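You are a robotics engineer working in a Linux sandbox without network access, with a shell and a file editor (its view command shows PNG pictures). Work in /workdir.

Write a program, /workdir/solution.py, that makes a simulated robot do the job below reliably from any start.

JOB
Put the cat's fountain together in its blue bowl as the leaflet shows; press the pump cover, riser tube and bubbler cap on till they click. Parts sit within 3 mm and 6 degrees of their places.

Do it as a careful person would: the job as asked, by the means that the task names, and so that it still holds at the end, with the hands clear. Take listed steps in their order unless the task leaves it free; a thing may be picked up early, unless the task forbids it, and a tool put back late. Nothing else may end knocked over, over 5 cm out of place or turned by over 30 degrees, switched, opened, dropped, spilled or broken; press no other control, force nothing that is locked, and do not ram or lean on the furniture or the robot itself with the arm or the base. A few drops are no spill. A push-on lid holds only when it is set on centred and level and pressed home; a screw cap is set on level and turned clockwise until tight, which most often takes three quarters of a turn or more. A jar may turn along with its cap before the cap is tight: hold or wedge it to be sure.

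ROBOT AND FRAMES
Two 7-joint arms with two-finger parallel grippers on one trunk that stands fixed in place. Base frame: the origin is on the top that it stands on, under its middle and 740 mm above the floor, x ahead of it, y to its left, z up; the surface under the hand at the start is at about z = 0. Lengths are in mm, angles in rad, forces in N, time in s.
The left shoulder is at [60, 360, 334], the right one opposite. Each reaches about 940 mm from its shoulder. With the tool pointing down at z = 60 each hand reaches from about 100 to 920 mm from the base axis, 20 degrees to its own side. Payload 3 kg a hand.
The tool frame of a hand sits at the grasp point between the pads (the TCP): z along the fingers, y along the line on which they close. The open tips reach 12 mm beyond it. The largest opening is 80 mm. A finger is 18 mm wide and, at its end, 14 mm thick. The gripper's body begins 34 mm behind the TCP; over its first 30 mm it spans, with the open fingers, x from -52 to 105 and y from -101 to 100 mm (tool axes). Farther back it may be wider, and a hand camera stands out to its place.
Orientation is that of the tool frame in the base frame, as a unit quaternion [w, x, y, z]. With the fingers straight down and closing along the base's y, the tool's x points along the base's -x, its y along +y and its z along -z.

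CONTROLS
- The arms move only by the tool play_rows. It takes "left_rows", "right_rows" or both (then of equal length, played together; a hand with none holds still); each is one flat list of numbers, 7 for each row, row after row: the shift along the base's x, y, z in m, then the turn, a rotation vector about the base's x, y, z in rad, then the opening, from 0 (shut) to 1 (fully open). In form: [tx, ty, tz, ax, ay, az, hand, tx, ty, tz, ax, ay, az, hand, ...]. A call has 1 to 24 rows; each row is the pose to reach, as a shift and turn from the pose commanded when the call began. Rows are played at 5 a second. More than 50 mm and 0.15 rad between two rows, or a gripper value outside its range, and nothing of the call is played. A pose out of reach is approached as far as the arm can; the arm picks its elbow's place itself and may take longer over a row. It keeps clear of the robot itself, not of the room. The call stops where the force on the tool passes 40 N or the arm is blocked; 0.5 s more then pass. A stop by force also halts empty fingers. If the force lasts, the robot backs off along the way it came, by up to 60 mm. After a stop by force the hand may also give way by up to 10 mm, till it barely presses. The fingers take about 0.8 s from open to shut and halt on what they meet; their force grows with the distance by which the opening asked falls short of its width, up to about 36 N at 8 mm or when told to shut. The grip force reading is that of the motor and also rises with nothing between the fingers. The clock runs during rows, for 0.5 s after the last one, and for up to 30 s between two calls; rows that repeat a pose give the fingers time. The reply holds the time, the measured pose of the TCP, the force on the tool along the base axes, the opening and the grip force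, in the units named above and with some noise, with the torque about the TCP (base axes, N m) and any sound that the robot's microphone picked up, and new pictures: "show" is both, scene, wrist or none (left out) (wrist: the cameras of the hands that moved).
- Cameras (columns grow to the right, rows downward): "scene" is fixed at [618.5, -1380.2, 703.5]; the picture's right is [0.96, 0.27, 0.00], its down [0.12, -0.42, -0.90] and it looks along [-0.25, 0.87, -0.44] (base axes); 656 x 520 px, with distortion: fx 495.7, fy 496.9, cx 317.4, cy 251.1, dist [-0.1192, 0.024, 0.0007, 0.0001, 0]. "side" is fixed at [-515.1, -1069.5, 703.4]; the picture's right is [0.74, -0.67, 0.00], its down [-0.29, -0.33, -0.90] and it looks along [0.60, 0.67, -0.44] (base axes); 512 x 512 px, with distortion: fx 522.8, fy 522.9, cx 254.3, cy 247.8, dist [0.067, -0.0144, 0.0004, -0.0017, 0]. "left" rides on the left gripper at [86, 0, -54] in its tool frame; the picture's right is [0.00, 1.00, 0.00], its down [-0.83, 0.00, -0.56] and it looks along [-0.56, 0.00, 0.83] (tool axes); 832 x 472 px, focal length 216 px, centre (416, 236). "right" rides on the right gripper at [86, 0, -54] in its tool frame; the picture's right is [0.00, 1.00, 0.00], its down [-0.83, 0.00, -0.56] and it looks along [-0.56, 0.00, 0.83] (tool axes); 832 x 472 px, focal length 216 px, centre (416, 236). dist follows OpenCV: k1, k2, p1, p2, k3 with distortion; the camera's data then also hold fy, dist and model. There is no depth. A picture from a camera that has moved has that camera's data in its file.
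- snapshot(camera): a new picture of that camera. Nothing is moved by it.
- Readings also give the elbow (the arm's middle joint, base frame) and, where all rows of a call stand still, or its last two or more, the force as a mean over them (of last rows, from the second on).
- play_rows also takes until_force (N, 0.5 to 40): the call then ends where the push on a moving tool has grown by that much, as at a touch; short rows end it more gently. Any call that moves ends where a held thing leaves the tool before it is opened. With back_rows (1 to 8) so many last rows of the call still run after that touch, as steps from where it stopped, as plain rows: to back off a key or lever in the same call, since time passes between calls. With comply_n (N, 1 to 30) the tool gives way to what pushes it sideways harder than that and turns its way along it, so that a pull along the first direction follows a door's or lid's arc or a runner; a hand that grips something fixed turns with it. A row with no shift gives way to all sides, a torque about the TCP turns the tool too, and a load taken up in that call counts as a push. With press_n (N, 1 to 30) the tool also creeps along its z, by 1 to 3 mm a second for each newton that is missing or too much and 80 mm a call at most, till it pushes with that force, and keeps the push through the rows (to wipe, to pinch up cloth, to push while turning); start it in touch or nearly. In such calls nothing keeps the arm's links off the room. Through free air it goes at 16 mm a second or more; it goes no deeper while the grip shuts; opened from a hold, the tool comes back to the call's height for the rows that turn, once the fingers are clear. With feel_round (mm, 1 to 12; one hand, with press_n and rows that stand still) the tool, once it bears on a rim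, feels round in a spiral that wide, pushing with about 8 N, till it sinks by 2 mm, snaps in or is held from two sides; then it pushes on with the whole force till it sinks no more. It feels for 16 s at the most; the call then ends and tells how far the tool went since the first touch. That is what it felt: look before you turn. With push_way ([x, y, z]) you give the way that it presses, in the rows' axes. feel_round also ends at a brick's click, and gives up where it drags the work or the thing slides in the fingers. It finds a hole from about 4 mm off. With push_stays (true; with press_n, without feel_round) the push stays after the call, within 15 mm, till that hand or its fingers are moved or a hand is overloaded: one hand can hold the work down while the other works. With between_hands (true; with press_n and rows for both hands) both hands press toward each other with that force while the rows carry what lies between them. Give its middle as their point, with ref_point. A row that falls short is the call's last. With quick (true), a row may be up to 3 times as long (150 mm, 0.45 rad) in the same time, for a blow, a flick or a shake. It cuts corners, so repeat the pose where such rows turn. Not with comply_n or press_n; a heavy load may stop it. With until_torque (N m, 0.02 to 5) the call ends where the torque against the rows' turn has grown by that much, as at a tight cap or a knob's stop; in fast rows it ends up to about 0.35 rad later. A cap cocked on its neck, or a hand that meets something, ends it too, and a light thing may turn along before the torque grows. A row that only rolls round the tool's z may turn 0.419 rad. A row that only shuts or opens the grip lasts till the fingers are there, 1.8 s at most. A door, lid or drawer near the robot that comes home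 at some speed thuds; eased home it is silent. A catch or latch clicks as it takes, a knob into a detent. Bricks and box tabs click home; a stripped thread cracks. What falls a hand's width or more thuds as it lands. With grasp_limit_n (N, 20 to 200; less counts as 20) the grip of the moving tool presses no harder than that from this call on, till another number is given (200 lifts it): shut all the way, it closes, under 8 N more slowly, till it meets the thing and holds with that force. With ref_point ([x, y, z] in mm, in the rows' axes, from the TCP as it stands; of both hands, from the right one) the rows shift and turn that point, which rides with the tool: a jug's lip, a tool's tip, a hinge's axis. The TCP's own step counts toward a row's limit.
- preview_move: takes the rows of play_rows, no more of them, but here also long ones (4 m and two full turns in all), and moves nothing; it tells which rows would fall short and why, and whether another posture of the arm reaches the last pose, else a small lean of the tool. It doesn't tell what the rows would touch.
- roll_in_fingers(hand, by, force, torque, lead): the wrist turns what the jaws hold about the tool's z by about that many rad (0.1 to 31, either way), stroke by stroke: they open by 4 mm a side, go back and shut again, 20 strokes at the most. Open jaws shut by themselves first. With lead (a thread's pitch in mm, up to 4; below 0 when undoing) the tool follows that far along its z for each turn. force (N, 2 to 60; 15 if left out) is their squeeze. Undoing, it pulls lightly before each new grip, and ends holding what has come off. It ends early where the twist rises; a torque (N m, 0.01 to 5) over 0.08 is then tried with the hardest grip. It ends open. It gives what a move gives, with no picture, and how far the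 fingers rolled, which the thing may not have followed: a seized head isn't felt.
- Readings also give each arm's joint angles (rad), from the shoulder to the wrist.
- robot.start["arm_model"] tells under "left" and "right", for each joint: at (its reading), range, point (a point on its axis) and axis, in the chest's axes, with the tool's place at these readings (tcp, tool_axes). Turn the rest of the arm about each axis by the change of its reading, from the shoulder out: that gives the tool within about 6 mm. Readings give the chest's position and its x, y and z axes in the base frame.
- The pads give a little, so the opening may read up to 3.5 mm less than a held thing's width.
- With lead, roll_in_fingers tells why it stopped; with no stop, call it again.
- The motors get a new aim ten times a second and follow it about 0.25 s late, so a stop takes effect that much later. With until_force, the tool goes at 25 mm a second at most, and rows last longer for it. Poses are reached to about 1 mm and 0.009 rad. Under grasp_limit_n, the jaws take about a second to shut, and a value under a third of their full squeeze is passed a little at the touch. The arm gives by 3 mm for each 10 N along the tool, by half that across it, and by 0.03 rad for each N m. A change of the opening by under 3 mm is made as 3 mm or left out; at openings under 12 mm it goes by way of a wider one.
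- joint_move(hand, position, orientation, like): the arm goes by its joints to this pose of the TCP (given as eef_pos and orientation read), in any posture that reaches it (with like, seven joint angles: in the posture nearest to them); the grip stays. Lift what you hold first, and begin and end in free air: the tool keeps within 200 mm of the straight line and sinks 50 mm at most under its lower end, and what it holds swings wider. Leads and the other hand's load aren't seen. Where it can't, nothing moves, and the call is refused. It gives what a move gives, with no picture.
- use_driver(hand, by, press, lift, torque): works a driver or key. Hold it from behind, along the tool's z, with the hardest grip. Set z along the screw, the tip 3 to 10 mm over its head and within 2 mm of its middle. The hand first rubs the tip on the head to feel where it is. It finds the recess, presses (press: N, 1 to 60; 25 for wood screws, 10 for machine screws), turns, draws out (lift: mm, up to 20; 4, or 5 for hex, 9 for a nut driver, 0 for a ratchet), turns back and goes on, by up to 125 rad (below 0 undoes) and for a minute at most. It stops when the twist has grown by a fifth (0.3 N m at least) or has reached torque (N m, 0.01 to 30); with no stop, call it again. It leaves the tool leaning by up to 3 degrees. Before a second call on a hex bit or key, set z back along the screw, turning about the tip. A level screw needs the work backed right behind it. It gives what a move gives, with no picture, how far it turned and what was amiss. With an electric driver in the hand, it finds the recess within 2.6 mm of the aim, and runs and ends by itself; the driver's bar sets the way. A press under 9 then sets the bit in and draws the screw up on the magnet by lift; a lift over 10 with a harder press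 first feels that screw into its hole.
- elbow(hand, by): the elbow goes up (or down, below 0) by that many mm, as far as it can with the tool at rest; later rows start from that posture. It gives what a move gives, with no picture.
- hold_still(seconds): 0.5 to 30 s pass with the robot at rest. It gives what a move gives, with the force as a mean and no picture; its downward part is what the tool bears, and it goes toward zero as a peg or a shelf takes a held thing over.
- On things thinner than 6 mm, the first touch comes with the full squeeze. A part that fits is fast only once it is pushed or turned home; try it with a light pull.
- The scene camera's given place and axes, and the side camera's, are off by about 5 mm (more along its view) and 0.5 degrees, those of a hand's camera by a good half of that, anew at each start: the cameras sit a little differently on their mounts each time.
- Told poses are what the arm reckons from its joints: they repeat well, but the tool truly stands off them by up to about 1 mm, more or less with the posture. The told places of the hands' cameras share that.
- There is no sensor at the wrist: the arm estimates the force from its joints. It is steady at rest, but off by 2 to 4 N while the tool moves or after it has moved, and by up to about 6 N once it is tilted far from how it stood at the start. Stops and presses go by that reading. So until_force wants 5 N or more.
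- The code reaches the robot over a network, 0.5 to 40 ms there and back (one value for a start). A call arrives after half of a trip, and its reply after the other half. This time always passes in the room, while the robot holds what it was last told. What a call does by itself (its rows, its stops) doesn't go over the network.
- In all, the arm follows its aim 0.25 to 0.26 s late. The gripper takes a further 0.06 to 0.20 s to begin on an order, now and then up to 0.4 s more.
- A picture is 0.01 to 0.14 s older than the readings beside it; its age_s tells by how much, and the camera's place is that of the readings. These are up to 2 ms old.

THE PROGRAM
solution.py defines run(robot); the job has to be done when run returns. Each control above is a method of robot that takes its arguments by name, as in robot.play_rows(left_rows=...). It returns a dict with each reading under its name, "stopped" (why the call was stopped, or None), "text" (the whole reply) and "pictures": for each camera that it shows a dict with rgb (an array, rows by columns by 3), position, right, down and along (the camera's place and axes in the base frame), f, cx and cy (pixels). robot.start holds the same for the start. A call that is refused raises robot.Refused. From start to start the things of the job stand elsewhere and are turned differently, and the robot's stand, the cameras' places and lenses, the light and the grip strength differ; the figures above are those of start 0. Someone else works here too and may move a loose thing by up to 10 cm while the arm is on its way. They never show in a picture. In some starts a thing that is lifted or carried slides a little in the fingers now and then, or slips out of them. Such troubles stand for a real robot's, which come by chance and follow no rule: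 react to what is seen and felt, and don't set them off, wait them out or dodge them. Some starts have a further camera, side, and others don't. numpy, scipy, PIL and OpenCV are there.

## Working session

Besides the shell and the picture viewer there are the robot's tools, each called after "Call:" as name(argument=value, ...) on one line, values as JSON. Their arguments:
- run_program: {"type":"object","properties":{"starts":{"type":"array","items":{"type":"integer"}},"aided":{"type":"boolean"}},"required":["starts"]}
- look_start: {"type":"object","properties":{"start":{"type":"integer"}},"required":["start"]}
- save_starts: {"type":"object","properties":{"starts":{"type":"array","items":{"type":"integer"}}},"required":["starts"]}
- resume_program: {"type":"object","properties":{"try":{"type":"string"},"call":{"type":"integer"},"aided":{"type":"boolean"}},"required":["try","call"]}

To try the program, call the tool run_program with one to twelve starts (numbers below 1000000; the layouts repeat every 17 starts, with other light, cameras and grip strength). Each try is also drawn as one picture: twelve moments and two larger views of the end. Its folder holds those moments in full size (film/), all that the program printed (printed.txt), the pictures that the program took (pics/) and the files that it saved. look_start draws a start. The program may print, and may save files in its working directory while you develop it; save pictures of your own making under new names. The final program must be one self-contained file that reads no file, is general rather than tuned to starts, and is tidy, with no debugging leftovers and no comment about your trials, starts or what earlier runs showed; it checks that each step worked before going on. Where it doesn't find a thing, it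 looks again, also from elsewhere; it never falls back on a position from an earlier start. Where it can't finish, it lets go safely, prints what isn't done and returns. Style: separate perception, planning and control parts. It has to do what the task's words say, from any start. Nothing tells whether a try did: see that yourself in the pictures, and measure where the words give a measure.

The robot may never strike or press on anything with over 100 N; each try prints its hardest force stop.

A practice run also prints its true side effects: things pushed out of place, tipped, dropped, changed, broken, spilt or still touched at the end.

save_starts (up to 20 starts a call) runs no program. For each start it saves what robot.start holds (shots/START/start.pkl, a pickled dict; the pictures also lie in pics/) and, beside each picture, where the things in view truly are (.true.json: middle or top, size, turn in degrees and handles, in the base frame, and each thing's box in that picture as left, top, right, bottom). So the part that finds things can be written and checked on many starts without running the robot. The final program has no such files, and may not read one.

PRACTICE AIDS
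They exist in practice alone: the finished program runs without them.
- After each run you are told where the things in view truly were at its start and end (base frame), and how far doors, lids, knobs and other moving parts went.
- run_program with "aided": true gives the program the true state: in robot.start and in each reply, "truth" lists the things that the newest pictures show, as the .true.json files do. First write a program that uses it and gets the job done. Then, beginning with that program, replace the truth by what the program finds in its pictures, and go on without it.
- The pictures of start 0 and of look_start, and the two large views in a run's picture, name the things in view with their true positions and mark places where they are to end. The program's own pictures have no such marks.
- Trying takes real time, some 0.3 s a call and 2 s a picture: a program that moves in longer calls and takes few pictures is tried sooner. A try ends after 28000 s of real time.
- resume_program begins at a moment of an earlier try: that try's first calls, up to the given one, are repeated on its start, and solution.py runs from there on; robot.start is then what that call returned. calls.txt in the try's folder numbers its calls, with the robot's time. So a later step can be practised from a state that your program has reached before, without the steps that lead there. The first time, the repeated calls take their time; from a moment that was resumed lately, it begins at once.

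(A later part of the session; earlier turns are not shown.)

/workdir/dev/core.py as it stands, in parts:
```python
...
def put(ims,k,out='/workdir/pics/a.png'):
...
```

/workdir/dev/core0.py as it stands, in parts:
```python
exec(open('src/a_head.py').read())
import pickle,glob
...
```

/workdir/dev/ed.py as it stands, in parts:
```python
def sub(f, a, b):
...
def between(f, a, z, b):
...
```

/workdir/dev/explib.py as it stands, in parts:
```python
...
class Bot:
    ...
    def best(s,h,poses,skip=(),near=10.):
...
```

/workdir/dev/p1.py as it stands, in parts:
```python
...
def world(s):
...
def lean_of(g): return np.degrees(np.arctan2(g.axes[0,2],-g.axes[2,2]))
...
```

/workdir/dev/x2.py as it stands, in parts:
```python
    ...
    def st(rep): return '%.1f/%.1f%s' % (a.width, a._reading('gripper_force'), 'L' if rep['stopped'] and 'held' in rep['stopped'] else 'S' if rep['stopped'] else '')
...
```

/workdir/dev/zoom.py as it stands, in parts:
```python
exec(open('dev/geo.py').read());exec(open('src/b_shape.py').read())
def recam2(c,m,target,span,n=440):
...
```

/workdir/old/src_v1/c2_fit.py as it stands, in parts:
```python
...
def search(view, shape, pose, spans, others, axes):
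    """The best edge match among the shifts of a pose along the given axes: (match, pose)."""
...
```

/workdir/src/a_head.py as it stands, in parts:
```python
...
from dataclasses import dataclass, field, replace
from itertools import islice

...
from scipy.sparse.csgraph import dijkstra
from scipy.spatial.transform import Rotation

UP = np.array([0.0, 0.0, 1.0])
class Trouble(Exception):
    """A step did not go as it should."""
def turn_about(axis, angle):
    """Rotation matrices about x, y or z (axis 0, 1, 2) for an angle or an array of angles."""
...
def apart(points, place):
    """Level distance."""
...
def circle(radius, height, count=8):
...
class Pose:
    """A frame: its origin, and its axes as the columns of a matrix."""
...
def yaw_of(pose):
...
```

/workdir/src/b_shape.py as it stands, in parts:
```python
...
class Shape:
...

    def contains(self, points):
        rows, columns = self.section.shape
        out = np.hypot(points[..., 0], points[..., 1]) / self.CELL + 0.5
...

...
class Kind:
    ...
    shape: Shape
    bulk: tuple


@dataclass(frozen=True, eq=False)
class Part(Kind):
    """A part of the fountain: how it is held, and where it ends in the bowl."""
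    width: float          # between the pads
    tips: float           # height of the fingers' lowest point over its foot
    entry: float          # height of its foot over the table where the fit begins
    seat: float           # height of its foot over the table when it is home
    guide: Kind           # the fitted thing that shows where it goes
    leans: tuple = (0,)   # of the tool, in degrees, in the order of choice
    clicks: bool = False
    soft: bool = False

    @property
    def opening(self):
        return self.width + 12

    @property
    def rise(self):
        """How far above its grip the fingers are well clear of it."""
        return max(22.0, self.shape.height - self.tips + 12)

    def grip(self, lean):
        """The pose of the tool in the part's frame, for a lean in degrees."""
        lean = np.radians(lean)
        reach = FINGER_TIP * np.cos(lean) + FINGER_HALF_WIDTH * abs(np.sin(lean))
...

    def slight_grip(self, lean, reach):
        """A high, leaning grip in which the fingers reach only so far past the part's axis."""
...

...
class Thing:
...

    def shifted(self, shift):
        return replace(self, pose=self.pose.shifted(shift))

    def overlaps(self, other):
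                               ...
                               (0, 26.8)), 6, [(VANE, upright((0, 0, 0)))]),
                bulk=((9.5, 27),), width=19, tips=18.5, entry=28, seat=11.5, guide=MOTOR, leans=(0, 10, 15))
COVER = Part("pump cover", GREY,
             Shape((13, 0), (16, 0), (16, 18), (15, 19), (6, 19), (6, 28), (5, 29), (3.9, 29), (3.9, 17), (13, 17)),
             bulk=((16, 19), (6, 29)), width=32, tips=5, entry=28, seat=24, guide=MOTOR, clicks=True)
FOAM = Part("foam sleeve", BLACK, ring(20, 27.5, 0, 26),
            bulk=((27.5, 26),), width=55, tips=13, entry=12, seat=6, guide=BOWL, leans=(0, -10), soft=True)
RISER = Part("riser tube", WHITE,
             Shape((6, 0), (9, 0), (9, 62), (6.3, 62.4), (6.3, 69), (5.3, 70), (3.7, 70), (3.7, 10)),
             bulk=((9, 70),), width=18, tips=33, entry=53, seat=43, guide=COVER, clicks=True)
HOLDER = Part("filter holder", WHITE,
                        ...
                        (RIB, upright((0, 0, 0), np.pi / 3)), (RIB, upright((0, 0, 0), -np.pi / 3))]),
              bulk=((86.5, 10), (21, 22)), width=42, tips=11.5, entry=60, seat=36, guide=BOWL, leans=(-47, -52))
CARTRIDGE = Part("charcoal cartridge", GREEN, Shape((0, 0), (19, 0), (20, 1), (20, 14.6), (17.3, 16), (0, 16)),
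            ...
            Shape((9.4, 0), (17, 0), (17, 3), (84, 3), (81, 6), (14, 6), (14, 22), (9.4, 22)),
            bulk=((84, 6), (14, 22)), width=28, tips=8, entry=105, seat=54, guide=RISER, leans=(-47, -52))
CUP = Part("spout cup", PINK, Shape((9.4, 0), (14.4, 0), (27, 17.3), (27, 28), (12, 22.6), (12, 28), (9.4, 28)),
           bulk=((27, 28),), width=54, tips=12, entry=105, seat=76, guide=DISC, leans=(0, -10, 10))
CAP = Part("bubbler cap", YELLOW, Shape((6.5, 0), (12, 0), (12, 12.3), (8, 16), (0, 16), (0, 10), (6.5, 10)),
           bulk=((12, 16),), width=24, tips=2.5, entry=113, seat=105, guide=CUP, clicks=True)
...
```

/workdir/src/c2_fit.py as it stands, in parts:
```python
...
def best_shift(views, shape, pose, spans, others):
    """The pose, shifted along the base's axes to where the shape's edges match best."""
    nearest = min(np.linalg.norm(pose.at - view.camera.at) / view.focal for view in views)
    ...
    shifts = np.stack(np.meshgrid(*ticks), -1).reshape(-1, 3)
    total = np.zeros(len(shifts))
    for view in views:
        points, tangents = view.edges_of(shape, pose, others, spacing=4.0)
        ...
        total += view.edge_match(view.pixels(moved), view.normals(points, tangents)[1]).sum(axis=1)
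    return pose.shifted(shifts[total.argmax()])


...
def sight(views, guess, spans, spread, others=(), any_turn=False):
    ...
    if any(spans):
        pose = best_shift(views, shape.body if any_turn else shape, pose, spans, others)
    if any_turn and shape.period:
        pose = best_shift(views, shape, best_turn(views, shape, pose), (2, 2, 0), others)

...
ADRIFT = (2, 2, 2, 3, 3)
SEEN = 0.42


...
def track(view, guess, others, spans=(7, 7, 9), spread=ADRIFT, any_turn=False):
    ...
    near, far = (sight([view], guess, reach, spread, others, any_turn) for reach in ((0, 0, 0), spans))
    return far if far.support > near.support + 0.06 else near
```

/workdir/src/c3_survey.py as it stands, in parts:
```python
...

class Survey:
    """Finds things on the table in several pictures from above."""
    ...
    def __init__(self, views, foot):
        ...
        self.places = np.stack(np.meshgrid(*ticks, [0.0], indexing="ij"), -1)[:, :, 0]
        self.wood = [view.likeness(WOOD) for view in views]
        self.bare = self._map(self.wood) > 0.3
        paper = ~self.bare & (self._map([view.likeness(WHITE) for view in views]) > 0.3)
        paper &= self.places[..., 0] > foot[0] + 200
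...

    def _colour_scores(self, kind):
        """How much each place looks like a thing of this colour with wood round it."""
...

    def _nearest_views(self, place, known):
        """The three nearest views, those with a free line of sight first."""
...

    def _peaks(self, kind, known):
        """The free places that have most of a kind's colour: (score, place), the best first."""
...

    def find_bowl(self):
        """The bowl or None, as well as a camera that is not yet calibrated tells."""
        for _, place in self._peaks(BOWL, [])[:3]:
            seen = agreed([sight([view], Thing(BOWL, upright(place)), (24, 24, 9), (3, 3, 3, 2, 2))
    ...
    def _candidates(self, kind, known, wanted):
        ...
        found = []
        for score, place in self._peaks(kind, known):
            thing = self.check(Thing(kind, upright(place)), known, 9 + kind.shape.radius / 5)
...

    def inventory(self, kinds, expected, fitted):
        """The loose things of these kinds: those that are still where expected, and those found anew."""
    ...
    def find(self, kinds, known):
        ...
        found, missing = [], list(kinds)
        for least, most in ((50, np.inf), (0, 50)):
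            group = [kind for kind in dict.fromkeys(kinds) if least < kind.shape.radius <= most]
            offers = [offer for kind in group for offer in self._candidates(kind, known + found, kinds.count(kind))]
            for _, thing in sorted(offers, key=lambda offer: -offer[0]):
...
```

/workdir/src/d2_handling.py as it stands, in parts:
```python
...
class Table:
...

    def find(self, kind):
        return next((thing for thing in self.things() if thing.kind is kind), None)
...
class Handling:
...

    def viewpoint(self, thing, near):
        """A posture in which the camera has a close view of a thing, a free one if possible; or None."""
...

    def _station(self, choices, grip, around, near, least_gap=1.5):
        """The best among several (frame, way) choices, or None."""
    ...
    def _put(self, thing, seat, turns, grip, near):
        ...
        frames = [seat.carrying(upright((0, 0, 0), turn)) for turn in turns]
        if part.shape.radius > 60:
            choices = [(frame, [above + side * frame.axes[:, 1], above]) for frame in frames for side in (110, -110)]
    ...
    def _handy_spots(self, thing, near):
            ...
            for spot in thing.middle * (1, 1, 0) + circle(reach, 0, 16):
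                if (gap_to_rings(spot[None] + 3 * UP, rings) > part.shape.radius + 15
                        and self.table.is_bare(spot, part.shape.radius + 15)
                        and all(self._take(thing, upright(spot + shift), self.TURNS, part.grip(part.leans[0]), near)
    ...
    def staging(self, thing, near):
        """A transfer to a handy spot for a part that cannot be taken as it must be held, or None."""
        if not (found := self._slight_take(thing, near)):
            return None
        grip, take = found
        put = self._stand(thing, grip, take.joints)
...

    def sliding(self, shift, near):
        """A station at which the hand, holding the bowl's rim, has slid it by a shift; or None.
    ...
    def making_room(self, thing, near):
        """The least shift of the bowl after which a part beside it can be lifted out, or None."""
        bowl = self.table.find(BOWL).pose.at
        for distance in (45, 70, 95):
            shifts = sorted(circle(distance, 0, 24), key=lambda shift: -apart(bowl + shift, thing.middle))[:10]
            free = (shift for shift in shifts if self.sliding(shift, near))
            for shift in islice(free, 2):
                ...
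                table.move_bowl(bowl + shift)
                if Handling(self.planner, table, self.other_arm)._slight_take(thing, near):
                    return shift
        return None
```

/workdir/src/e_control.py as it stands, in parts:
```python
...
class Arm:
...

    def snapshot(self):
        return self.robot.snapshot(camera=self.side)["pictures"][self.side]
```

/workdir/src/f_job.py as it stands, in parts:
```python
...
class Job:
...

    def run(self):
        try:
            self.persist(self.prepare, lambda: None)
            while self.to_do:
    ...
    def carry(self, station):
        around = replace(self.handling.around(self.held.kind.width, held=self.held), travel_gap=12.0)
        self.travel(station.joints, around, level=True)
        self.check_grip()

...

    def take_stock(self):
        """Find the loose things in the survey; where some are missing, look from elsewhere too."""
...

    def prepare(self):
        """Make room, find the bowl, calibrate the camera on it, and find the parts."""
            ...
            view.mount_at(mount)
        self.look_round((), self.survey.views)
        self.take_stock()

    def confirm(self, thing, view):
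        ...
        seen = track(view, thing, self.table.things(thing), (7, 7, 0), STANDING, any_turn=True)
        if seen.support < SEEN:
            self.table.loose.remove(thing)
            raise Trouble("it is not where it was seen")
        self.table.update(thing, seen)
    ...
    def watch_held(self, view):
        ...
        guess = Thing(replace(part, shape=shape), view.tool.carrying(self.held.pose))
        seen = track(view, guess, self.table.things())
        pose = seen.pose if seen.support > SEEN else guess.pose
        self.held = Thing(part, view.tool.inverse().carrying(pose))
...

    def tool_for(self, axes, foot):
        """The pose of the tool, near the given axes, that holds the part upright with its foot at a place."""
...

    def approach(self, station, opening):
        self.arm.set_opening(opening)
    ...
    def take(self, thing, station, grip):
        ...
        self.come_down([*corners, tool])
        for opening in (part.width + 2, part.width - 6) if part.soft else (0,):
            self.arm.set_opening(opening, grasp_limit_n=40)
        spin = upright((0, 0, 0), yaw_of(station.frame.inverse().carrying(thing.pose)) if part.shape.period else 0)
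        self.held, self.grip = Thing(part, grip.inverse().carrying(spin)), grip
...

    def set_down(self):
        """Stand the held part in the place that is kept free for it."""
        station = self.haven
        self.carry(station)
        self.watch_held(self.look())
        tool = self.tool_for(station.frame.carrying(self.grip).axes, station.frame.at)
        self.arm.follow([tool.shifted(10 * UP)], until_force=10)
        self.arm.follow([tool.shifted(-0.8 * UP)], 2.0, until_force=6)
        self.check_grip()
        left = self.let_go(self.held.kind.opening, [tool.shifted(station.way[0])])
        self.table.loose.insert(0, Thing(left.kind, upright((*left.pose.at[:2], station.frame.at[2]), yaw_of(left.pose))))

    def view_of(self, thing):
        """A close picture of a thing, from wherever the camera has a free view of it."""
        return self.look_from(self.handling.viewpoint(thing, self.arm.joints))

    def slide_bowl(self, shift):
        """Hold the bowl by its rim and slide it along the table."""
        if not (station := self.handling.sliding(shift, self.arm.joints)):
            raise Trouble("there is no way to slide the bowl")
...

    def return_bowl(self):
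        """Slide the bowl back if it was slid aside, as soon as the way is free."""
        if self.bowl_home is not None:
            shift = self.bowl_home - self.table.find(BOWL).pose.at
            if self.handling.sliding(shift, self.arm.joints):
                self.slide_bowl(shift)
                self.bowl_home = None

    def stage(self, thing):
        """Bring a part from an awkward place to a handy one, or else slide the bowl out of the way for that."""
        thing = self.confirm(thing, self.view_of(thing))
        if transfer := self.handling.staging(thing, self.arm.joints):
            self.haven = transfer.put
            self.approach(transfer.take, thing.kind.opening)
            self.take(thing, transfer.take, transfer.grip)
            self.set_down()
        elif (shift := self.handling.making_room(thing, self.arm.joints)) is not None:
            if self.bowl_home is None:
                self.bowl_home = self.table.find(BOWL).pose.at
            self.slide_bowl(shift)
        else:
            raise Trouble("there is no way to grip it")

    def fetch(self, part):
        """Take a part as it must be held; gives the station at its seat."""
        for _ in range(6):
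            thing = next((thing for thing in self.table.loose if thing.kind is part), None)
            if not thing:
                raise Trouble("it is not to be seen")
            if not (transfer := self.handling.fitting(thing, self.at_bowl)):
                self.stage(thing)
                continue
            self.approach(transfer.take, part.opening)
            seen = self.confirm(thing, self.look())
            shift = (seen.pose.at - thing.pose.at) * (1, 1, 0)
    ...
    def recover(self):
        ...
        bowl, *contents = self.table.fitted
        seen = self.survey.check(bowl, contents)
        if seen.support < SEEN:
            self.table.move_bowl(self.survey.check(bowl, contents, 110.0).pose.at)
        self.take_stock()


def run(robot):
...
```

Call:
resume_program(try="022_start13", call=100, aided=true)

```text
start 13: the program ran to its end; ended at 281 s after 117 calls; force stops 0; side effects: none; picture: runs/023_start13/film.png
truly, at the start (base frame, mm): fountain bowl middle [314.0, -348.0, 30.0], turned -89.0 degrees; pump motor middle [143.0, -249.0, 11.0], turned -121.0 degrees; impeller middle [221.0, -487.0, 18.0], turned -81.0 degrees; foam sleeve middle [225.0, -563.0, 13.0], turned -90.0 degrees; filter holder middle [375.0, -560.0, 11.0], turned -65.0 degrees; charcoal cartridge middle [146.0, -512.0, 8.0], turned -84.0 degrees; charcoal cartridge middle [183.0, -635.0, 8.0], turned -106.0 degrees; drinking disc middle [392.0, -137.0, 11.0], turned -100.0 degrees; spout cup middle [114.0, -116.0, 14.0], turned -102.0 degrees; pump cover middle [226.0, -116.0, 15.0], turned -88.0 degrees; riser tube middle [188.0, -726.0, 35.0], turned -110.0 degrees; bubbler cap middle [281.0, -782.0, 8.0], turned -96.0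 degrees; white clothespin middle [235.0, 15.0, 8.0], turned 14.0 degrees; yellow t-shirt middle [416.0, 261.0, 2.0], its own corners (two of the hem, then the upper outer ends) [[166.0, 398.0, 2.0], [207.0, 67.0, 2.0], [561.0, 24.0, 3.0], [499.0, 525.0, 3.0]], the middle of its top edge [617.0, 285.0, 2.0], 100% lying open; fountain leaflet middle [604.0, -400.0, 133.0], turned -90.0 degrees
truly, at the end (base frame, mm): fountain bowl middle [314.0, -348.0, 30.0], turned -89.0 degrees; foam sleeve middle [225.0, -562.0, 13.0], turned -90.0 degrees; filter holder middle [375.0, -560.0, 11.0], turned -65.0 degrees; charcoal cartridge middle [146.0, -512.0, 8.0], turned -84.0 degrees; charcoal cartridge middle [183.0, -635.0, 8.0], turned -106.0 degrees; drinking disc middle [392.0, -137.0, 11.0], turned -100.0 degrees; spout cup middle [114.0, -116.0, 14.0], turned -102.0 degrees; pump cover middle [314.0, -347.0, 39.0], turned -163.0 degrees; riser tube middle [188.0, -726.0, 35.0], turned -110.0 degrees; bubbler cap middle [281.0, -782.0, 8.0], turned -96.0 degrees; impeller stand middle [221.0, -487.0, 6.0], turned -81.0 degrees; yellow t-shirt middle [416.0, 261.0, 2.0], its own corners (two of the hem, then the upper outer ends) [[166.0, 398.0, 2.0], [207.0, 67.0, 2.0], [561.0, 24.0, 3.0], [499.0, 525.0, 3.0]], the middle of its top edge [617.0, 285.0, 2.0], 100% lying open; fountain leaflet middle [604.0, -400.0, 133.0], turned -90.0 degrees; white clothespin middle [235.0, 15.0, 8.0], turned 14.0 degrees; folded blue t-shirt middle [448.0, 672.0, 31.0], turned -89.0 degrees; folded green t-shirt middle [446.0, 675.0, 10.0], turned -91.0 degrees
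53.5 53.6/0.1 53.6/0.2 53.6/0.0 53.6/0.1 53.6/0.0 53.6/0.1 53.6/0.0 53.6/0.0 53.6/0.1 dz36 t0
52 52.1/2.4L 52.4/2.5 52.8/4.5 52.6/4.3 52.6/4.6 52.6/4.2 52.6/4.5 52.6/4.4 52.8/4.8 dz12 t1
50 50.3/2.2 50.4/2.7L 50.3/2.7L 50.0/1.8 49.8/1.3 49.8/0.9 49.8/1.1 49.8/1.3 49.8/1.4 dz12 t0
47 48.6/4.6L 46.8/5.4L 47.0/0.0 47.0/0.0 47.0/0.1 47.0/0.0 47.0/0.0 47.0/0.0 47.0/0.1 dz36 t0
44 37.7/13.0L 38.8/8.6 38.8/8.3 38.8/8.5 38.8/8.3 38.8/9.0 38.8/8.4 38.8/8.3 38.8/8.8 dz11 t1
40 41.4/6.6 41.2/5.9 41.2/5.4 41.2/5.8 41.2/5.9 41.2/6.1 41.2/6.4 41.2/5.2 41.2/6.1 dz10 t0
52 50.5/2.8 51.1/4.7 51.2/6.0 51.2/6.1 51.2/5.2 51.2/6.3 51.0/5.0 51.0/5.5 51.0/4.7 dz13 t1
47 45.6/3.5L 45.9/5.1 46.1/5.5 46.5/7.5 46.2/5.3 46.1/5.1L 46.1/5.2L 45.5/3.2L 45.5/3.1 dz13 t1
44 37.8/14.6L 37.0/11.6L 36.8/11.0 36.8/11.0 36.8/11.2 36.8/11.6 36.8/11.5 36.8/11.7 36.8/11.9 dz11 t0
```

```bash
cd /workdir
python3 - <<'E'
import glob,re,numpy as np
for f in sorted(glob.glob('runs/02[012]_*/log.txt')):
    for l in open(f):
        m=re.search(r'watch_held (\w+) in grip \[([^]]*)\] \[([^]]*)\] s([\d.]+) ([\d.]+)',l)
        if m and m[1]!='sleev':
            p=np.array(m[2].split(),float);t=np.array(m[3].split(),float)
            if np.abs(p).max()>3 or np.abs(t).max()>3 or max(float(m[4]),float(m[5]))<.5: print(f[5:16],m[1],p,t,m[4],m[5])
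E
echo; for f in runs/02[12]_*/log.txt; do echo -n "$(basename $(dirname $f)) $(grep -c "until_force': 15} stopped" $f); "; done
```

```text
020_start9/ impel [-3.68 -1.63  3.89] [0.17 0.15] 0.38 0.71
021_start12 motor [ 0.56 -0.82 -0.58] [-0.63  0.52] 0.42 0.42
021_start12 cartr [ 4.37  0.09 -7.44] [0.12 0.02] 0.29 0.62
021_start12 cartr [ 3.78  0.37 -6.72] [0.06 0.32] 0.63 0.64
021_start14 impel [-0.22  0.23  3.41] [ 0.15 -0.38] 0.85 0.86
022_start15 holde [-1.4   0.77  0.85] [ 4.35 -0.1 ] 0.51 0.63
022_start2/ impel [-0.29  0.33  3.02] [-0.29 -0.5 ] 0.77 0.79

021_start1 1; 021_start12 0; 021_start14 16; 021_start16 1; 021_start3 6; 021_start4 0; 022_start10 1; 022_start11 0; 022_start13 0; 022_start14 3; 022_start15 2; 022_start2 0; 022_start4 1; 022_start5 2; 022_start7 0; 022_start8 1; 
```

```bash
cd /workdir; python3 - <<'E'
exec(open('dev/ed.py').read())
# ---- catalogue
sub('b_shape.py','''    def contains(self, points):
        rows, columns = self.section.shape''','''    @property
    def rests(self):
        """The tilts at which it can rest on a level top, from upright to upside down."""
        outline = np.vstack([self.corners, self.corners * (0, 1)])
        hull = outline[ConvexHull(outline).vertices]
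        sides = np.roll(hull, -1, axis=0) - hull
        return sorted(abs(np.arctan2(*side[::-1])) for side in sides if np.hypot(*side) > 4.5 and side[1] >= 0)

    def contains(self, points):
        rows, columns = self.section.shape''')
sub('a_head.py','from scipy.spatial.transform','from scipy.spatial import ConvexHull\nfrom scipy.spatial.transform')
sub('b_shape.py','''    bulk: tuple

''','''    bulk: tuple

    @property
    def wide(self):
        return self.shape.radius > 60

    @property
    def size(self):
        """How far it reaches from its middle, whichever way it lies."""
        return max(self.shape.radius, self.shape.height / 2)

    def resting(self, place, heading, tilt):
        """Its pose with its middle above a place, its lowest point at that height, and its top tilted to a heading."""
        axes, half = turn_about(2, heading) @ turn_about(1, tilt), self.shape.height / 2
        radii, heights = self.shape.body.corners.T
        lowest = ((heights - half) * np.cos(tilt) - radii * abs(np.sin(tilt))).min()
        return Pose(place - lowest * UP - half * axes[:, 2], axes)

''')
sub('b_shape.py','''    def slight_grip(self''','''    def side_grip(self, lean, depth):
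        """A grip from any side, for a lean in rad, with the part's axis some mm beyond the TCP."""
        radii, heights = self.shape.body.corners.T
        band = heights[np.abs(radii - self.width / 2) < 0.6]
        axes = tool_axes(0.0, lean)
        return Pose((0.35 * band.min() + 0.65 * band.max()) * UP - depth * axes[:, 2], axes)

    def slight_grip(self''')
sub('b_shape.py','''    def shifted(self, shift):
        return replace(self, pose=self.pose.shifted(shift))
''','''    @property
    def fallen(self):
        return self.tilt > 0.5

    @property
    def spot(self):
        """The place under its middle on which it rests."""
        return self.middle - Thing(self.kind, self.kind.resting(0 * UP, 0.0, self.tilt)).middle

    def shifted(self, shift):
        return replace(self, pose=self.pose.shifted(shift))
''')
# ---- fitting
sub('c2_fit.py','''    """The pose, shifted along the base's axes to where the shape's edges match best."""''','''    """The pose, shifted along the base's axes to where the shape's edges match best, and that match."""''')
sub('c2_fit.py','''    total = np.zeros(len(shifts))
''','''    total, count = np.zeros(len(shifts)), 20
''')
sub('c2_fit.py','''    return pose.shifted(shifts[total.argmax()])
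''','''        count += len(points)
    return pose.shifted(shifts[total.argmax()]), total.max() / count
''')
sub('c2_fit.py','''        pose = best_shift(views, shape.body''','''        pose, _ = best_shift(views, shape.body''')
sub('c2_fit.py','''        pose = best_shift(views, shape, best_turn''','''        pose, _ = best_shift(views, shape, best_turn''')
sub('c2_fit.py','''    return far if far.support > near.support + 0.06 else near
''','''    return far if far.support > near.support + 0.06 else near


def likeliest_rest(views, kind, place, others):
    """A thing that rests near a place, in whichever way the pictures bear out best."""
    guesses = [kind.resting(place, heading, tilt) for tilt in kind.shape.body.rests[:1 if kind.wide else None]
               for heading in (np.arange(0, 2 * np.pi, 4.5 / kind.size) if np.sin(tilt) > 0.1 else [0.0])]
    rough = sorted((best_shift(views, kind.shape.body, pose, (14, 14, 0), others) for pose in guesses),
                   key=lambda found: -found[1])
    fits = [sight(views, Thing(kind, pose), (3, 3, 4), (2, 2, 2, 10, 10), others, True) for pose, _ in rough[:6]]
    return max(fits, key=lambda fit: fit.support)
''')
# ---- survey
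between('c3_survey.py','    def _colour_scores','    def _nearest_views','''    def _colour_scores(self, kind, inside, places):
        """How much each place looks like a thing of this colour, at the inside points, with wood or bowl round it."""
        outside, scores = circle(inside[:, 0].max() + 16.5, 0), []
        for view, ground in zip(self.views, self.ground):
            within, around = (view.read(image, view.project(places[..., None, :] + points)).mean(-1)
                              for image, points in ((view.likeness(kind.colour), inside), (ground, outside)))
            scores.append(within * (0.25 + around) * view.in_frame(view.project(places)))
        return gaussian_filter(np.sort(scores, axis=0)[-3:].mean(axis=0), kind.shape.radius / 4 / self.STEP)

''')
between('c3_survey.py','    def _peaks','    def find_bowl','''    def _peaks(self, kind, known, inside, places):
        """The free places that have most of a kind's colour: (score, place), the best first."""
        radius = kind.shape.radius
        scores = self._colour_scores(kind, inside, places) * (self.room > radius - 5)
        for other in known:
            scores *= apart(places, other.middle) > other.kind.shape.radius + radius - 12
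        peaks = (scores == maximum_filter(scores, int(3 + radius / 4))) & (scores > 0.2 * scores.max())
        return sorted(zip(scores[peaks], places[peaks]), key=lambda peak: -peak[0])[:14]

    def _upright_peaks(self, kind, known):
        inside = np.vstack([circle(radius - 2.5, share * top, 6) for radius, top in kind.bulk for share in (0.2, 0.8)])
        return self._peaks(kind, known, inside, self.places)

    def traces(self, kind, known):
        """Places where a thing may have fallen, on the table or on something wide, the likeliest first."""
        places, core = self.places.copy(), min(kind.shape.radius, kind.shape.height / 2)
        for other in known:
            if other.kind.wide:
                on_it = apart(places, other.middle) < other.kind.shape.radius - 5
                places[on_it, 2] = np.maximum(places[on_it, 2], other.pose.at[2] + 5)
        inside = np.vstack([circle(0.6 * kind.shape.radius, core, 6), 1.5 * core * UP])
        small = [other for other in known if not other.kind.wide]
        return [place for _, place in self._peaks(kind, small, inside, places)]

''')
sub('c3_survey.py','self._peaks(BOWL, [])','self._upright_peaks(BOWL, [])')
sub('c3_survey.py','self._peaks(kind, known):','self._upright_peaks(kind, known):')
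sub('c3_survey.py','''        self.wood = [view.likeness(WOOD) for view in views]
        self.bare = self._map(self.wood) > 0.3
''','''        self.ground = [np.maximum(view.likeness(WOOD), view.likeness(BLUE)) for view in views]
        self.bare = self._map([view.likeness(WOOD) for view in views]) > 0.3
''')
between('c3_survey.py','    def inventory','    def find(self','''    def inventory(self, kinds, expected, fitted, unsure=None):
        """The loose things of these kinds: those that are still where expected, and upright ones found anew.

        The unsure kind may have fallen, and is not looked for on the table, as these pictures could mistake its way up.
        """
        found = [thing for thing in expected if self.check(thing, fitted).support > self.FOUND]
        missing = lacking(kinds, found)
        found += self.find([kind for kind in missing if kind not in (IMPELLER, unsure)], fitted + found)
        if IMPELLER in missing:
            in_stands = [self.check(Thing(IMPELLER, thing.pose.carrying(IN_STAND)), fitted + [thing], 0)
                         for thing in found if thing.kind is STAND]
            found += [thing for thing in in_stands if thing.support > self.FOUND]
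        return found

''')
sub('c3_survey.py','''class Survey:''','''def lacking(kinds, things):
    return list((Counter(kinds) - Counter(thing.kind for thing in things)).elements())


class Survey:''')
sub('c3_survey.py','''        for least, most in ((50, np.inf), (0, 50)):
            group = [kind for kind in dict.fromkeys(kinds) if least < kind.shape.radius <= most]
''','''        for wide in (True, False):
            group = [kind for kind in dict.fromkeys(kinds) if kind.wide == wide]
''')
# ---- handling
sub('d2_handling.py','if part.shape.radius > 60:','if part.wide:')
between('d2_handling.py','    def viewpoint','    def _station','''    def viewpoint(self, thing, near, earlier=()):
        """A posture in which the camera has a close and new view of a thing, a free one if possible; or None."""
        poses = [pose for pose in self.aimed_at(thing.middle, 155 + thing.kind.size, self.TURNS, (-44, -34, -24, -14, 0))
                 if all(np.linalg.norm(pose.to_outer(CAMERA_AT) - view.camera.at) > 90 for view in earlier)]
        free = [pose for pose in poses if self.shows(pose, thing.middle, thing)]
        joints = self.posture(free, near)
        return self.posture(poses, near) if joints is None else joints

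''')
sub('d2_handling.py','''> part.shape.radius + 15
                        and self.table.is_bare(spot, part.shape.radius + 15)''','''> part.size + 15
                        and self.table.is_bare(spot, part.size + 15)''')
sub('d2_handling.py','''    def sliding(self, shift, near):''','''    def _tippings(self, thing, pose, goal, near):
        """Ways to take a fallen part at a pose so that the wrist can tip it to a smaller tilt, or near enough.

        Each is a grip, a station, and the tilt at which the part is set down.
        """
        part, lying, around = thing.kind, Thing(thing.kind, pose), self.around(thing.kind.opening, thing)
        headings = self.TURNS if np.sin(lying.tilt) < 0.2 else [np.arctan2(*pose.axes[1::-1, 2])]
        above = max(50, 75 * self.table.in_bowl(pose.at)) * UP
        slacks = (0, 0.1, 0.2, 0.3) if goal < lying.tilt - 0.3 and part is not RISER else (0,)
        leans = sorted(np.radians(np.arange(-60, 46, 7.5)), key=lambda lean: abs(lean + 0.2 * (goal < lying.tilt - 0.3)))
        for slack, depth, lean, side in product(slacks, (2, 6, 9), leans, (1, -1)):
            grip, tilt = part.side_grip(lean + side * lying.tilt, depth), side * (goal + slack)
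            landing = part.resting(0 * UP, 0.0, tilt).carrying(grip)
            if landing.axes[2, 2] < -0.5 and landing.to_outer(around.hand)[:, 2].min() > 2:
                frames = [part.resting(lying.spot, heading + np.pi * (side < 0), side * lying.tilt) for heading in headings]
                if station := self._station([(frame, [above]) for frame in frames], grip, around, near):
                    yield grip, station, tilt

    @staticmethod
    def _next_rests(part, tilt):
        """The tilts to which a fallen part is best brought."""
        return [0.0] if tilt < 2.0 else [np.pi / 2]

    def righting(self, thing, near):
        """A transfer that stands a fallen part up, or else leaves it lying better for that; or None."""
        part, around = thing.kind, self.around(thing.kind.opening, thing)
        spots = list(islice(self._handy_spots(thing, near), 0, 24, 2))
        for goal in (*self._next_rests(part, thing.tilt), thing.tilt):
            for (grip, take, tilt), spot in product(islice(self._tippings(thing, thing.pose, goal, near), 3), spots):
                choices = [(part.resting(spot, turn, tilt), [50 * UP]) for turn in self.TURNS]
                while put := self._station(choices, grip, around, take.joints):
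                    if goal == 0 or any(self._tippings(thing, put.frame, self._next_rests(part, goal)[0], put.joints)):
                        return Transfer(grip, take, put)
                    choices = [choice for choice in choices if choice[0] is not put.frame]
        return None

    def sliding(self, shift, near):''')
sub('a_head.py','import islice','import islice, product')
E
python3 - <<'E'
exec(open('/workdir/dev/core.py').read())
for p in dict.fromkeys(STEPS): print(p.name,np.degrees(p.shape.body.rests),p.side_grip(0,0).at)
E
cat dev/p1.py
```

```text
pump motor [  0.    90.   138.37 180.  ] [ 0.    0.   12.05]
impeller [  0.    75.48 127.5 ] [ 0.    0.   17.64]
pump cover [  0.  90. 135. 180.] [ 0.   0.  11.7]
foam sleeve [  0.  90. 180.] [ 0.   0.  16.9]
riser tube [  0.    90.   111.09 180.  ] [ 0.   0.  40.3]
filter holder [  0.  163.8 180. ] [ 0.    0.   15.35]
charcoal cartridge [  0.  90. 180.] [0.   0.   9.84]
drinking disc [  0.     2.56 166.57 180.  ] [ 0.   0.  16.4]
spout cup [  0.    53.93  90.   180.  ] [ 0.    0.   24.25]
bubbler cap [  0.    90.   137.23 180.  ] [0. 0. 8.]
exec(open('dev/core.py').read())
from tools_truth import *
PN={p.name:p for p in STEPS}
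def world(s):
    st=start(s);K=Kinematics(st['arm_model']['right'],st['chest position']);KL=Kinematics(st['arm_model']['left'],st['chest position'])
    T=[t for t in truth(s) if 'size' in t];U=[]
    for t in T:
        if not any(u['name']==t['name'] and np.linalg.norm(np.subtract(u['centre'],t['centre']))<9 for u in U): U.append(t)
    at=lambda t:np.r_[t['centre'][:2],t['foot_top_z'][0]];g=lambda n:[t for t in U if t['name']==n][0]
    tb=Table(505,[Thing(BOWL,upright(at(g('fountain bowl'))))],[Thing(STAND,upright(at(g('impeller'))*[1,1,0]))]+[Thing(PN[t['name']],upright(at(t),np.radians(-65))) for t in U if t['name'] in PN])
    P=Planner(K);return tb,P,Handling(P,tb,arm_balls(KL,np.array([0,0,0,2,0,1,0.]))),K
def lean_of(g): return np.degrees(np.arctan2(g.axes[0,2],-g.axes[2,2]))
if __name__=='__main__':
  for s in map(int,sys.argv[1:]):
    tb,P,H,K=world(s);near=np.array([0,0,0,2.8,2.7,-.3,0]);out=[];t0=time.time()
    for p in STEPS:
        th=[t for t in tb.loose if t.kind is p]
        if not th: out.append(p.name+' ABSENT');tb.fitted.append(Thing(p,tb.seat_of(p)));continue
        th=th[0];sh=None;tr=H.fitting(th,near);n=p.name.split()[-1][:4]
        if not tr:
            t1=time.time();d=H.staging(th,near);sh=None;home=tb.fitted[0].pose.at
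            if not d and (sh:=H.making_room(th,near)) is not None: tb.move_bowl(home+sh);d=H.staging(th,near)
            if not d: out.append(n+' R%d NO-DRAW'%apart(th.pose.at,np.array([65.5,-353.8,0])))
            else:
                tool=d.take.frame.carrying(d.grip);vp=H.viewpoint(th,near)
                out.append(n+' stage %s l%d back%.0f gaps%s d%d %.0fs %s'%('' if sh is None else sh[:2].round(),round(lean_of(d.grip)),abs(d.grip.at[0]),np.round(np.ravel(P.hand_gaps([tool],H.around(p.opening,th))),1),apart(d.put.frame.at,th.pose.at),time.time()-t1,'NOVIEW' if vp is None else ''));tb.loose.remove(th);th=Thing(p,d.put.frame);tb.loose.append(th)
                tr=H.fitting(th,near)
                if not tr: out.append('NOFIT')
        if tr:
            near=tr.put.joints
            if round(lean_of(tr.grip))!=p.leans[0]: out.append(n+' l%d'%round(lean_of(tr.grip)))
        seat=tb.seat_of(p);tb.loose.remove(th);tb.fitted.append(Thing(p,seat))
        if sh is not None: out.append('back' if H.sliding(-sh,near) else 'NOBACK');tb.move_bowl(home)
    print(s,round(time.time()-t0),out,flush=True)
```

```bash
cd /workdir; python3 - <<'E'
exec(open('dev/ed.py').read())
between('b_shape.py','''    @property
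    def rests(self):''','    def contains','')
sub('a_head.py','from scipy.spatial import ConvexHull\n','')
sub('b_shape.py','''    clicks: bool = False
''','''    rests: tuple = (0, 90, 180)  # the tilts at which it can come to rest, in degrees
    clicks: bool = False
''')
sub('b_shape.py','guide=MOTOR, leans=(0, 10, 15))','guide=MOTOR,\n                leans=(0, 10, 15), rests=(0, 75, 90, 180))')
sub('b_shape.py','seat=24, guide=MOTOR, clicks=True)','seat=24, guide=MOTOR,\n             rests=(0, 90, 135, 180), clicks=True)')
sub('b_shape.py','guide=BOWL, leans=(0, -10), soft=True)','guide=BOWL,\n            leans=(0, -10), rests=(0, 90), soft=True)')
sub('b_shape.py','guide=COVER, clicks=True)','guide=COVER, rests=(0, 90), clicks=True)')
sub('b_shape.py','guide=BOWL, leans=(-47, -52))','guide=BOWL,\n              leans=(-47, -52), rests=(0,))')
sub('b_shape.py','guide=RISER, leans=(-47, -52))','guide=RISER,\n            leans=(-47, -52), rests=(0,))')
sub('b_shape.py','guide=DISC, leans=(0, -10, 10))','guide=DISC,\n           leans=(0, -10, 10), rests=(0, 54, 90, 180))')
sub('c2_fit.py','for tilt in kind.shape.body.rests[:1 if kind.wide else None]','for tilt in np.radians(kind.rests)')
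between('d2_handling.py','    def _tippings','    def sliding','''    def _tippings(self, thing, pose, near, tip=True):
        """Ways to take a fallen part at a pose: a grip, a station, and the tilt at which to set it down.

        With tip, the wrist stands a lying part up, or lays an upturned one on its side, and gravity may do the rest.
        """
        part, lying, around = thing.kind, Thing(thing.kind, pose), self.around(thing.kind.opening, thing)
        headings = self.TURNS if np.sin(lying.tilt) < 0.2 else [np.arctan2(*pose.axes[1::-1, 2])]
        tilts = (np.pi / 2 * (lying.tilt > 2) + np.array([0, 0.1, 0.2, 0.3])[:1 if part is RISER else 4]
                 if tip else [lying.tilt])
        leans = sorted(np.radians(np.arange(-60, 46, 5)), key=abs)
        for tilt, depth, lean, side in product(tilts, (2, 6, 9), leans, (1, -1)):
            grip = part.side_grip(lean + side * lying.tilt, depth)
            landing = part.resting(0 * UP, 0.0, side * tilt).carrying(grip)
            if landing.axes[2, 2] > -0.5 or landing.to_outer(around.hand)[:, 2].min() < 2.5:
                continue
            frames = [part.resting(lying.spot, heading + np.pi * (side < 0), side * lying.tilt) for heading in headings]
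            way = [(75 if self.table.in_bowl(pose.at) else 50) * UP]
            if station := self._station([(frame, way) for frame in frames], grip, around, near):
                yield grip, station, side * tilt

    def righting(self, thing, near):
        """A transfer that stands a fallen part up, or else leaves it lying better for that; or None."""
        part, around = thing.kind, self.around(thing.kind.opening, thing)
        spots = list(islice(self._handy_spots(thing, near), 0, 24, 2))
        for tip in (True, False):
            for (grip, take, tilt), spot in product(islice(self._tippings(thing, thing.pose, near, tip), 3), spots):
                choices = [(part.resting(spot, turn, tilt), [50 * UP]) for turn in self.TURNS]
                while put := self._station(choices, grip, around, take.joints):
                    if abs(tilt) < 0.5 or any(self._tippings(thing, put.frame, put.joints)):
                        return Transfer(grip, take, put)
                    choices = [choice for choice in choices if choice[0] is not put.frame]
        return None

''')
# ---- job
between('f_job.py','    def take_stock','    def prepare','''    def examine(self, part, place):
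        """Look from two sides how a part rests near a place."""
        guess, views = Thing(part, part.resting(place, 0.0, 0.0)), []
        for _ in range(2):
            views.append(self.view_of(guess, views))
        return likeliest_rest(views, part, place, self.table.things())

    def search(self, part):
        """Look closely wherever a part may have fallen."""
        places = self.survey.traces(part, self.table.things())[:4]
        if part is self.to_do[0]:
            places.insert(2, self.table.seat_of(part).at)
        for place in places:
            seen = self.examine(part, place)
            if seen.support > CLEARLY_SEEN:
                self.table.loose.insert(0, seen)
                return

    def take_stock(self, unsure=None):
        """Find the loose things; where some are missing, look closely, and from elsewhere too."""
        wanted = [STAND, *self.to_do]
        for lookouts in ((), self.MORE_LOOKOUTS):
            self.look_round(lookouts, self.survey.views)
            self.table.loose = self.survey.inventory(wanted, self.table.loose, self.table.fitted, unsure)
            for part in lacking(self.to_do, self.table.loose):
                self.search(part)
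            if not lacking(wanted, self.table.loose):
                break
        self.table.unexplained = self.survey.unexplained(self.table.things())

''')
sub('f_job.py','''        self.look_round((), self.survey.views)
        self.take_stock()''','''        self.take_stock()''')
sub('c2_fit.py','SEEN = 0.42\n','GLIMPSED, SEEN, CLEARLY_SEEN = 0.29, 0.42, 0.55\n')
sub('f_job.py','''        if seen.support < SEEN:
            raise Trouble("the bowl is not where it was seen")
        self.table.move_bowl''','''        if seen.support < GLIMPSED:
            raise Trouble("the bowl is not where it was seen")
        self.table.move_bowl''')
sub('f_job.py','seen = track(view, guess, self.table.things())\n        pose =','seen = track(view, guess, self.table.things(), (9, 9, 13))\n        pose =')
between('f_job.py','    def tool_for','    def approach','''    def tool_for(self, axes, foot, top=UP):
        """The pose of the tool, near the given axes, that has the part's foot at a place and its top up, or as given."""
        axes = Rotation.align_vectors(top, axes @ self.held.pose.axes[:, 2])[0].as_matrix() @ axes
        return Pose(foot - axes @ self.held.pose.at, axes)

''')
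sub('f_job.py','''        for opening in (part.width + 2, part.width - 6) if part.soft else (0,):
            self.arm.set_opening(opening, grasp_limit_n=40)
''','''        self.arm.grasp((part.width - 3, part.width - 6) if part.soft else (0,))
''')
sub('e_control.py','''    def snapshot(self):''','''    def grasp(self, openings):
        """Close to one opening after the other, until the fingers hold something."""
        for opening in openings:
            self.set_opening(opening, grasp_limit_n=40)
            self.opening = min(opening, self.width)
            if self.grips:
                return

    def snapshot(self):''')
between('f_job.py','    def set_down','    def slide_bowl','''    def set_down(self):
        """Put the held part down in the place that is kept free for it."""
        part, frame = self.held.kind, self.haven.frame
        self.carry(self.haven)
        self.watch_held(self.look())
        tool = self.tool_for(frame.carrying(self.grip).axes, frame.at, frame.axes[:, 2])
        self.arm.follow([tool.shifted(10 * UP)], until_force=10)
        self.arm.follow([tool.shifted(-0.8 * UP)], 2.0, until_force=6)
        self.check_grip()
        left = self.let_go(part.opening, [tool.shifted(self.haven.way[0])])
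        if not left.fallen:
            left = Thing(part, upright((*left.pose.at[:2], Thing(part, frame).spot[2]), yaw_of(left.pose)))
        self.table.loose.insert(0, left)

    def view_of(self, thing, earlier=()):
        """A close picture of a thing, from wherever the camera has a free view of it."""
        return self.look_from(self.handling.viewpoint(thing, self.arm.joints, earlier))

''')
between('f_job.py','    def return_bowl','    def fetch','''    def return_bowl(self):
        """Slide the bowl back if it was slid aside, as soon as the way is free."""
        for _ in range(3):
            if self.bowl_home is None:
                return
            shift = self.bowl_home - self.table.find(BOWL).pose.at
            if np.linalg.norm(shift) < 15:
                self.bowl_home = None
            elif self.handling.sliding(shift, self.arm.joints):
                self.slide_bowl(shift)

    def stage(self, thing):
        """Bring a part nearer to standing in a handy place, or else slide the bowl out of the way for that."""
        if thing.fallen:
            self.table.loose.remove(thing)
            thing = self.examine(thing.kind, thing.spot)
            if thing.support < CLEARLY_SEEN:
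                raise Trouble("it is not where it was seen")
            self.table.loose.insert(0, thing)
        else:
            thing = self.confirm(thing, self.view_of(thing))
        if transfer := self.handling.staging(thing, self.arm.joints):
            self.haven = transfer.put
            self.approach(transfer.take, thing.kind.opening)
            self.take(thing, transfer.take, transfer.grip)
            self.set_down()
        elif (shift := self.handling.making_room(thing, self.arm.joints)) is not None:
            if self.bowl_home is None:
                self.bowl_home = self.table.find(BOWL).pose.at
            self.slide_bowl(shift)
        else:
            raise Trouble("there is no way to grip it")

''')
sub('f_job.py','for _ in range(6):\n            thing = next','for _ in range(9):\n            thing = next')
sub('f_job.py','''            if not (transfer := self.handling.fitting(thing, self.at_bowl)):''','''            if thing.fallen or not (transfer := self.handling.fitting(thing, self.at_bowl)):''')
sub('f_job.py','''        self.travel(station.joints, around, level=True)
''','''        level = abs(self.arm.pose.axes[2] @ station.frame.carrying(self.grip).axes[2]) > 0.95
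        self.travel(station.joints, around, level=level)
''')
between('f_job.py','        seen = self.survey.check(bowl, contents)','\n\ndef run(','''        seen = self.survey.check(bowl, contents)
        if seen.support < SEEN:
            seen = max(seen, self.survey.check(bowl, contents, 110.0), key=lambda fit: fit.support)
            self.table.move_bowl(seen.pose.at)
        self.take_stock(next((part for part in self.to_do[:1] if not part.wide), None))
''')
sub('d2_handling.py','''        if not (found := self._slight_take(thing, near)):
            return None
''','''        if thing.fallen:
            return self._righting(thing, near)
        if not (found := self._slight_take(thing, near)):
            return None
''')
sub('d2_handling.py','def righting(','def _righting(')
sub('d2_handling.py','''                if Handling(self.planner, table, self.other_arm)._slight_take(thing, near):
''','''                after = Handling(self.planner, table, self.other_arm)
                if (any(after._tippings(thing, thing.pose, near, tip=False)) if thing.fallen
                        else after._slight_take(thing, near)):
''')
sub('d2_handling.py','''        bowl = self.table.find(BOWL).pose.at
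        for distance''','''        bowl = self.table.find(BOWL).pose.at
        if self.table.in_bowl(thing.middle):
            return None
        for distance''')
E
cat > dev/p7.py <<'E'
import sys; A=sys.argv[1:]; sys.argv=sys.argv[:1]
exec(open('dev/p1.py').read())
rng=np.random.default_rng(int(A[0]))
for case in range(int(A[1])):
    s=rng.integers(17); tb,P,H,K=world(s); near=np.array([0,0,0,2.8,2.7,-.3,0])
    k=rng.choice([0,1,2,3,4,6,9,10]); p=STEPS[k]
    try:
        for q in STEPS[:k]:
            th=[t for t in tb.loose if t.kind is q]; tb.fitted.append(Thing(q,tb.seat_of(q))); th and tb.loose.remove(th[0])
        th=[t for t in tb.loose if t.kind is p][0]; tb.loose.remove(th)
    except IndexError: continue
    while 1:
        at=th.pose.at*(1,1,0)+rng.random()*(tb.fitted[0].pose.at-th.pose.at)*(1,1,0)+np.r_[rng.normal(size=2)*50,0]
        if gap_to_rings(at[None]+3*UP,[solid(r[0],r[1],r[3],r[5]) for r in H.around(80).rings]+P.foot[1:])>p.size+2: break
    th=Thing(p,p.resting(at,rng.random()*6.28,np.radians(rng.choice(p.rests[1:])))); tb.loose.append(th)
    out=[s,p.name,at[:2].round(),'R%d'%apart(at,P.foot_centre),'t%d'%round(np.degrees(th.tilt))]; t0=time.time()
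    for step in range(5):
        if not th.fallen: out.append('OK' if H.fitting(th,near) else 'NOFIT'); break
        d=H.staging(th,near)
        if not d:
            sh=H.making_room(th,near); out.append('room %s'%(sh if sh is None else sh[:2].round()))
            if sh is None: out.append('FAIL'); break
            tb.move_bowl(tb.fitted[0].pose.at+sh); continue
        l=lambda st:round(lean_of(Pose(0*UP,turn_about(2,-heading_of(st.frame.carrying(d.grip).axes))@st.frame.carrying(d.grip).axes)))
        new=Thing(p,d.put.frame); out.append('[%d>%d t%d d%d]'%(l(d.take),l(d.put),round(np.degrees(new.tilt)),apart(new.middle,th.middle)))
        tb.loose.remove(th); th=new if new.fallen else Thing(p,upright(new.spot)); tb.loose.append(th)
    print(*out,'%.0fs'%(time.time()-t0),flush=True)
E
(timeout 500 python3 dev/p7.py 1 22 > /tmp/a1 2>&1 & timeout 500 python3 dev/p7.py 2 22 > /tmp/a2 2>&1; wait); cat /tmp/a1 /tmp/a2
```

```text
8 riser tube [ 230. -745.] R424 t90 [-40>50 t0 d25] OK 37s
0 spout cup [ 317. -100.] R357 t54 [0>-54 t0 d25] OK 40s
9 bubbler cap [ 328. -621.] R374 t90 [35>-44 t11 d25] OK 26s
7 spout cup [ 261. -225.] R234 t180 room None FAIL 22s
7 pump cover [ 192. -225.] R180 t90 [-5>-5 t90 d25] [-55>35 t0 d25] OK 35s
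16 spout cup [ 201. -134.] R258 t180 room None FAIL 42s
3 riser tube [ 365. -704.] R460 t90 [-40>50 t0 d25] OK 34s
13 spout cup [ 193. -223.] R182 t180 room None FAIL 16s
4 charcoal cartridge [ 290. -504.] R270 t90 [0>0 t90 d25] [-60>30 t0 d25] OK 20s
8 pump cover [ 289. -334.] R224 t180 [-55>35 t90 d25] [25>-54 t11 d24] OK 35s
0 charcoal cartridge [ 155. -588.] R250 t180 [15>-58 t107 d25] [-60>36 t11 d25] OK 49s
7 riser tube [ 234. -587.] R287 t90 [-40>50 t0 d25] OK 33s
1 impeller [ 237. -464.] R204 t75 [5>-53 t17 d130] OK 13s
7 spout cup [ 129. -254.] R118 t54 room None FAIL 20s
1 pump motor [ 170. -361.] R104 t90 room None FAIL 13s
2 bubbler cap [ 247. -569.] R281 t180 [25>-54 t101 d25] [35>-49 t17 d25] OK 41s
1 pump motor [ 199. -337.] R135 t90 room None FAIL 12s
14 pump cover [ 227. -234.] R200 t90 room [ 39. -23.] [-10>-10 t90 d25] [25>-54 t11 d25] OK 65s
2 charcoal cartridge [ 210. -571.] R261 t90 [-60>30 t0 d25] OK 18s
14 spout cup [213. -79.] R312 t180 room None FAIL 40s
1 foam sleeve [ 226. -515.] R228 t90 [20>-59 t11 d25] OK 17s
1 spout cup [ 233. -185.] R237 t180 room None FAIL 31s
0 riser tube [ 242. -496.] R227 t90 [0>0 t90 d24] [-40>50 t0 d25] OK 61s
1 charcoal cartridge [ 268. -496.] R247 t90 [0>0 t90 d25] [-60>30 t0 d25] OK 20s
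13 pump motor [ 187. -324.] R124 t90 room [70.  0.] [-50>29 t11 d45] OK 26s
14 pump motor [ 169. -312.] R111 t180 room None FAIL 18s
0 spout cup [ 214. -172.] R234 t54 [0>-54 t0 d25] OK 34s
0 pump cover [ 172. -224.] R167 t180 [-55>35 t90 d70] [20>-53 t17 d24] OK 36s
3 pump motor [ 154. -250.] R136 t90 room [ 39. -23.] [20>20 t90 d70] [25>-54 t11 d25] OK 43s
8 impeller [ 177. -489.] R175 t75 room None FAIL 17s
16 impeller [ 176. -343.] R111 t180 room None FAIL 15s
10 pump motor [ 214. -296.] R159 t90 room [ 43. -12.] room None FAIL 26s
15 charcoal cartridge [ 174. -554.] R227 t90 [-60>30 t0 d25] OK 18s
14 charcoal cartridge [ 272. -525.] R267 t90 [-60>30 t0 d25] OK 12s
```

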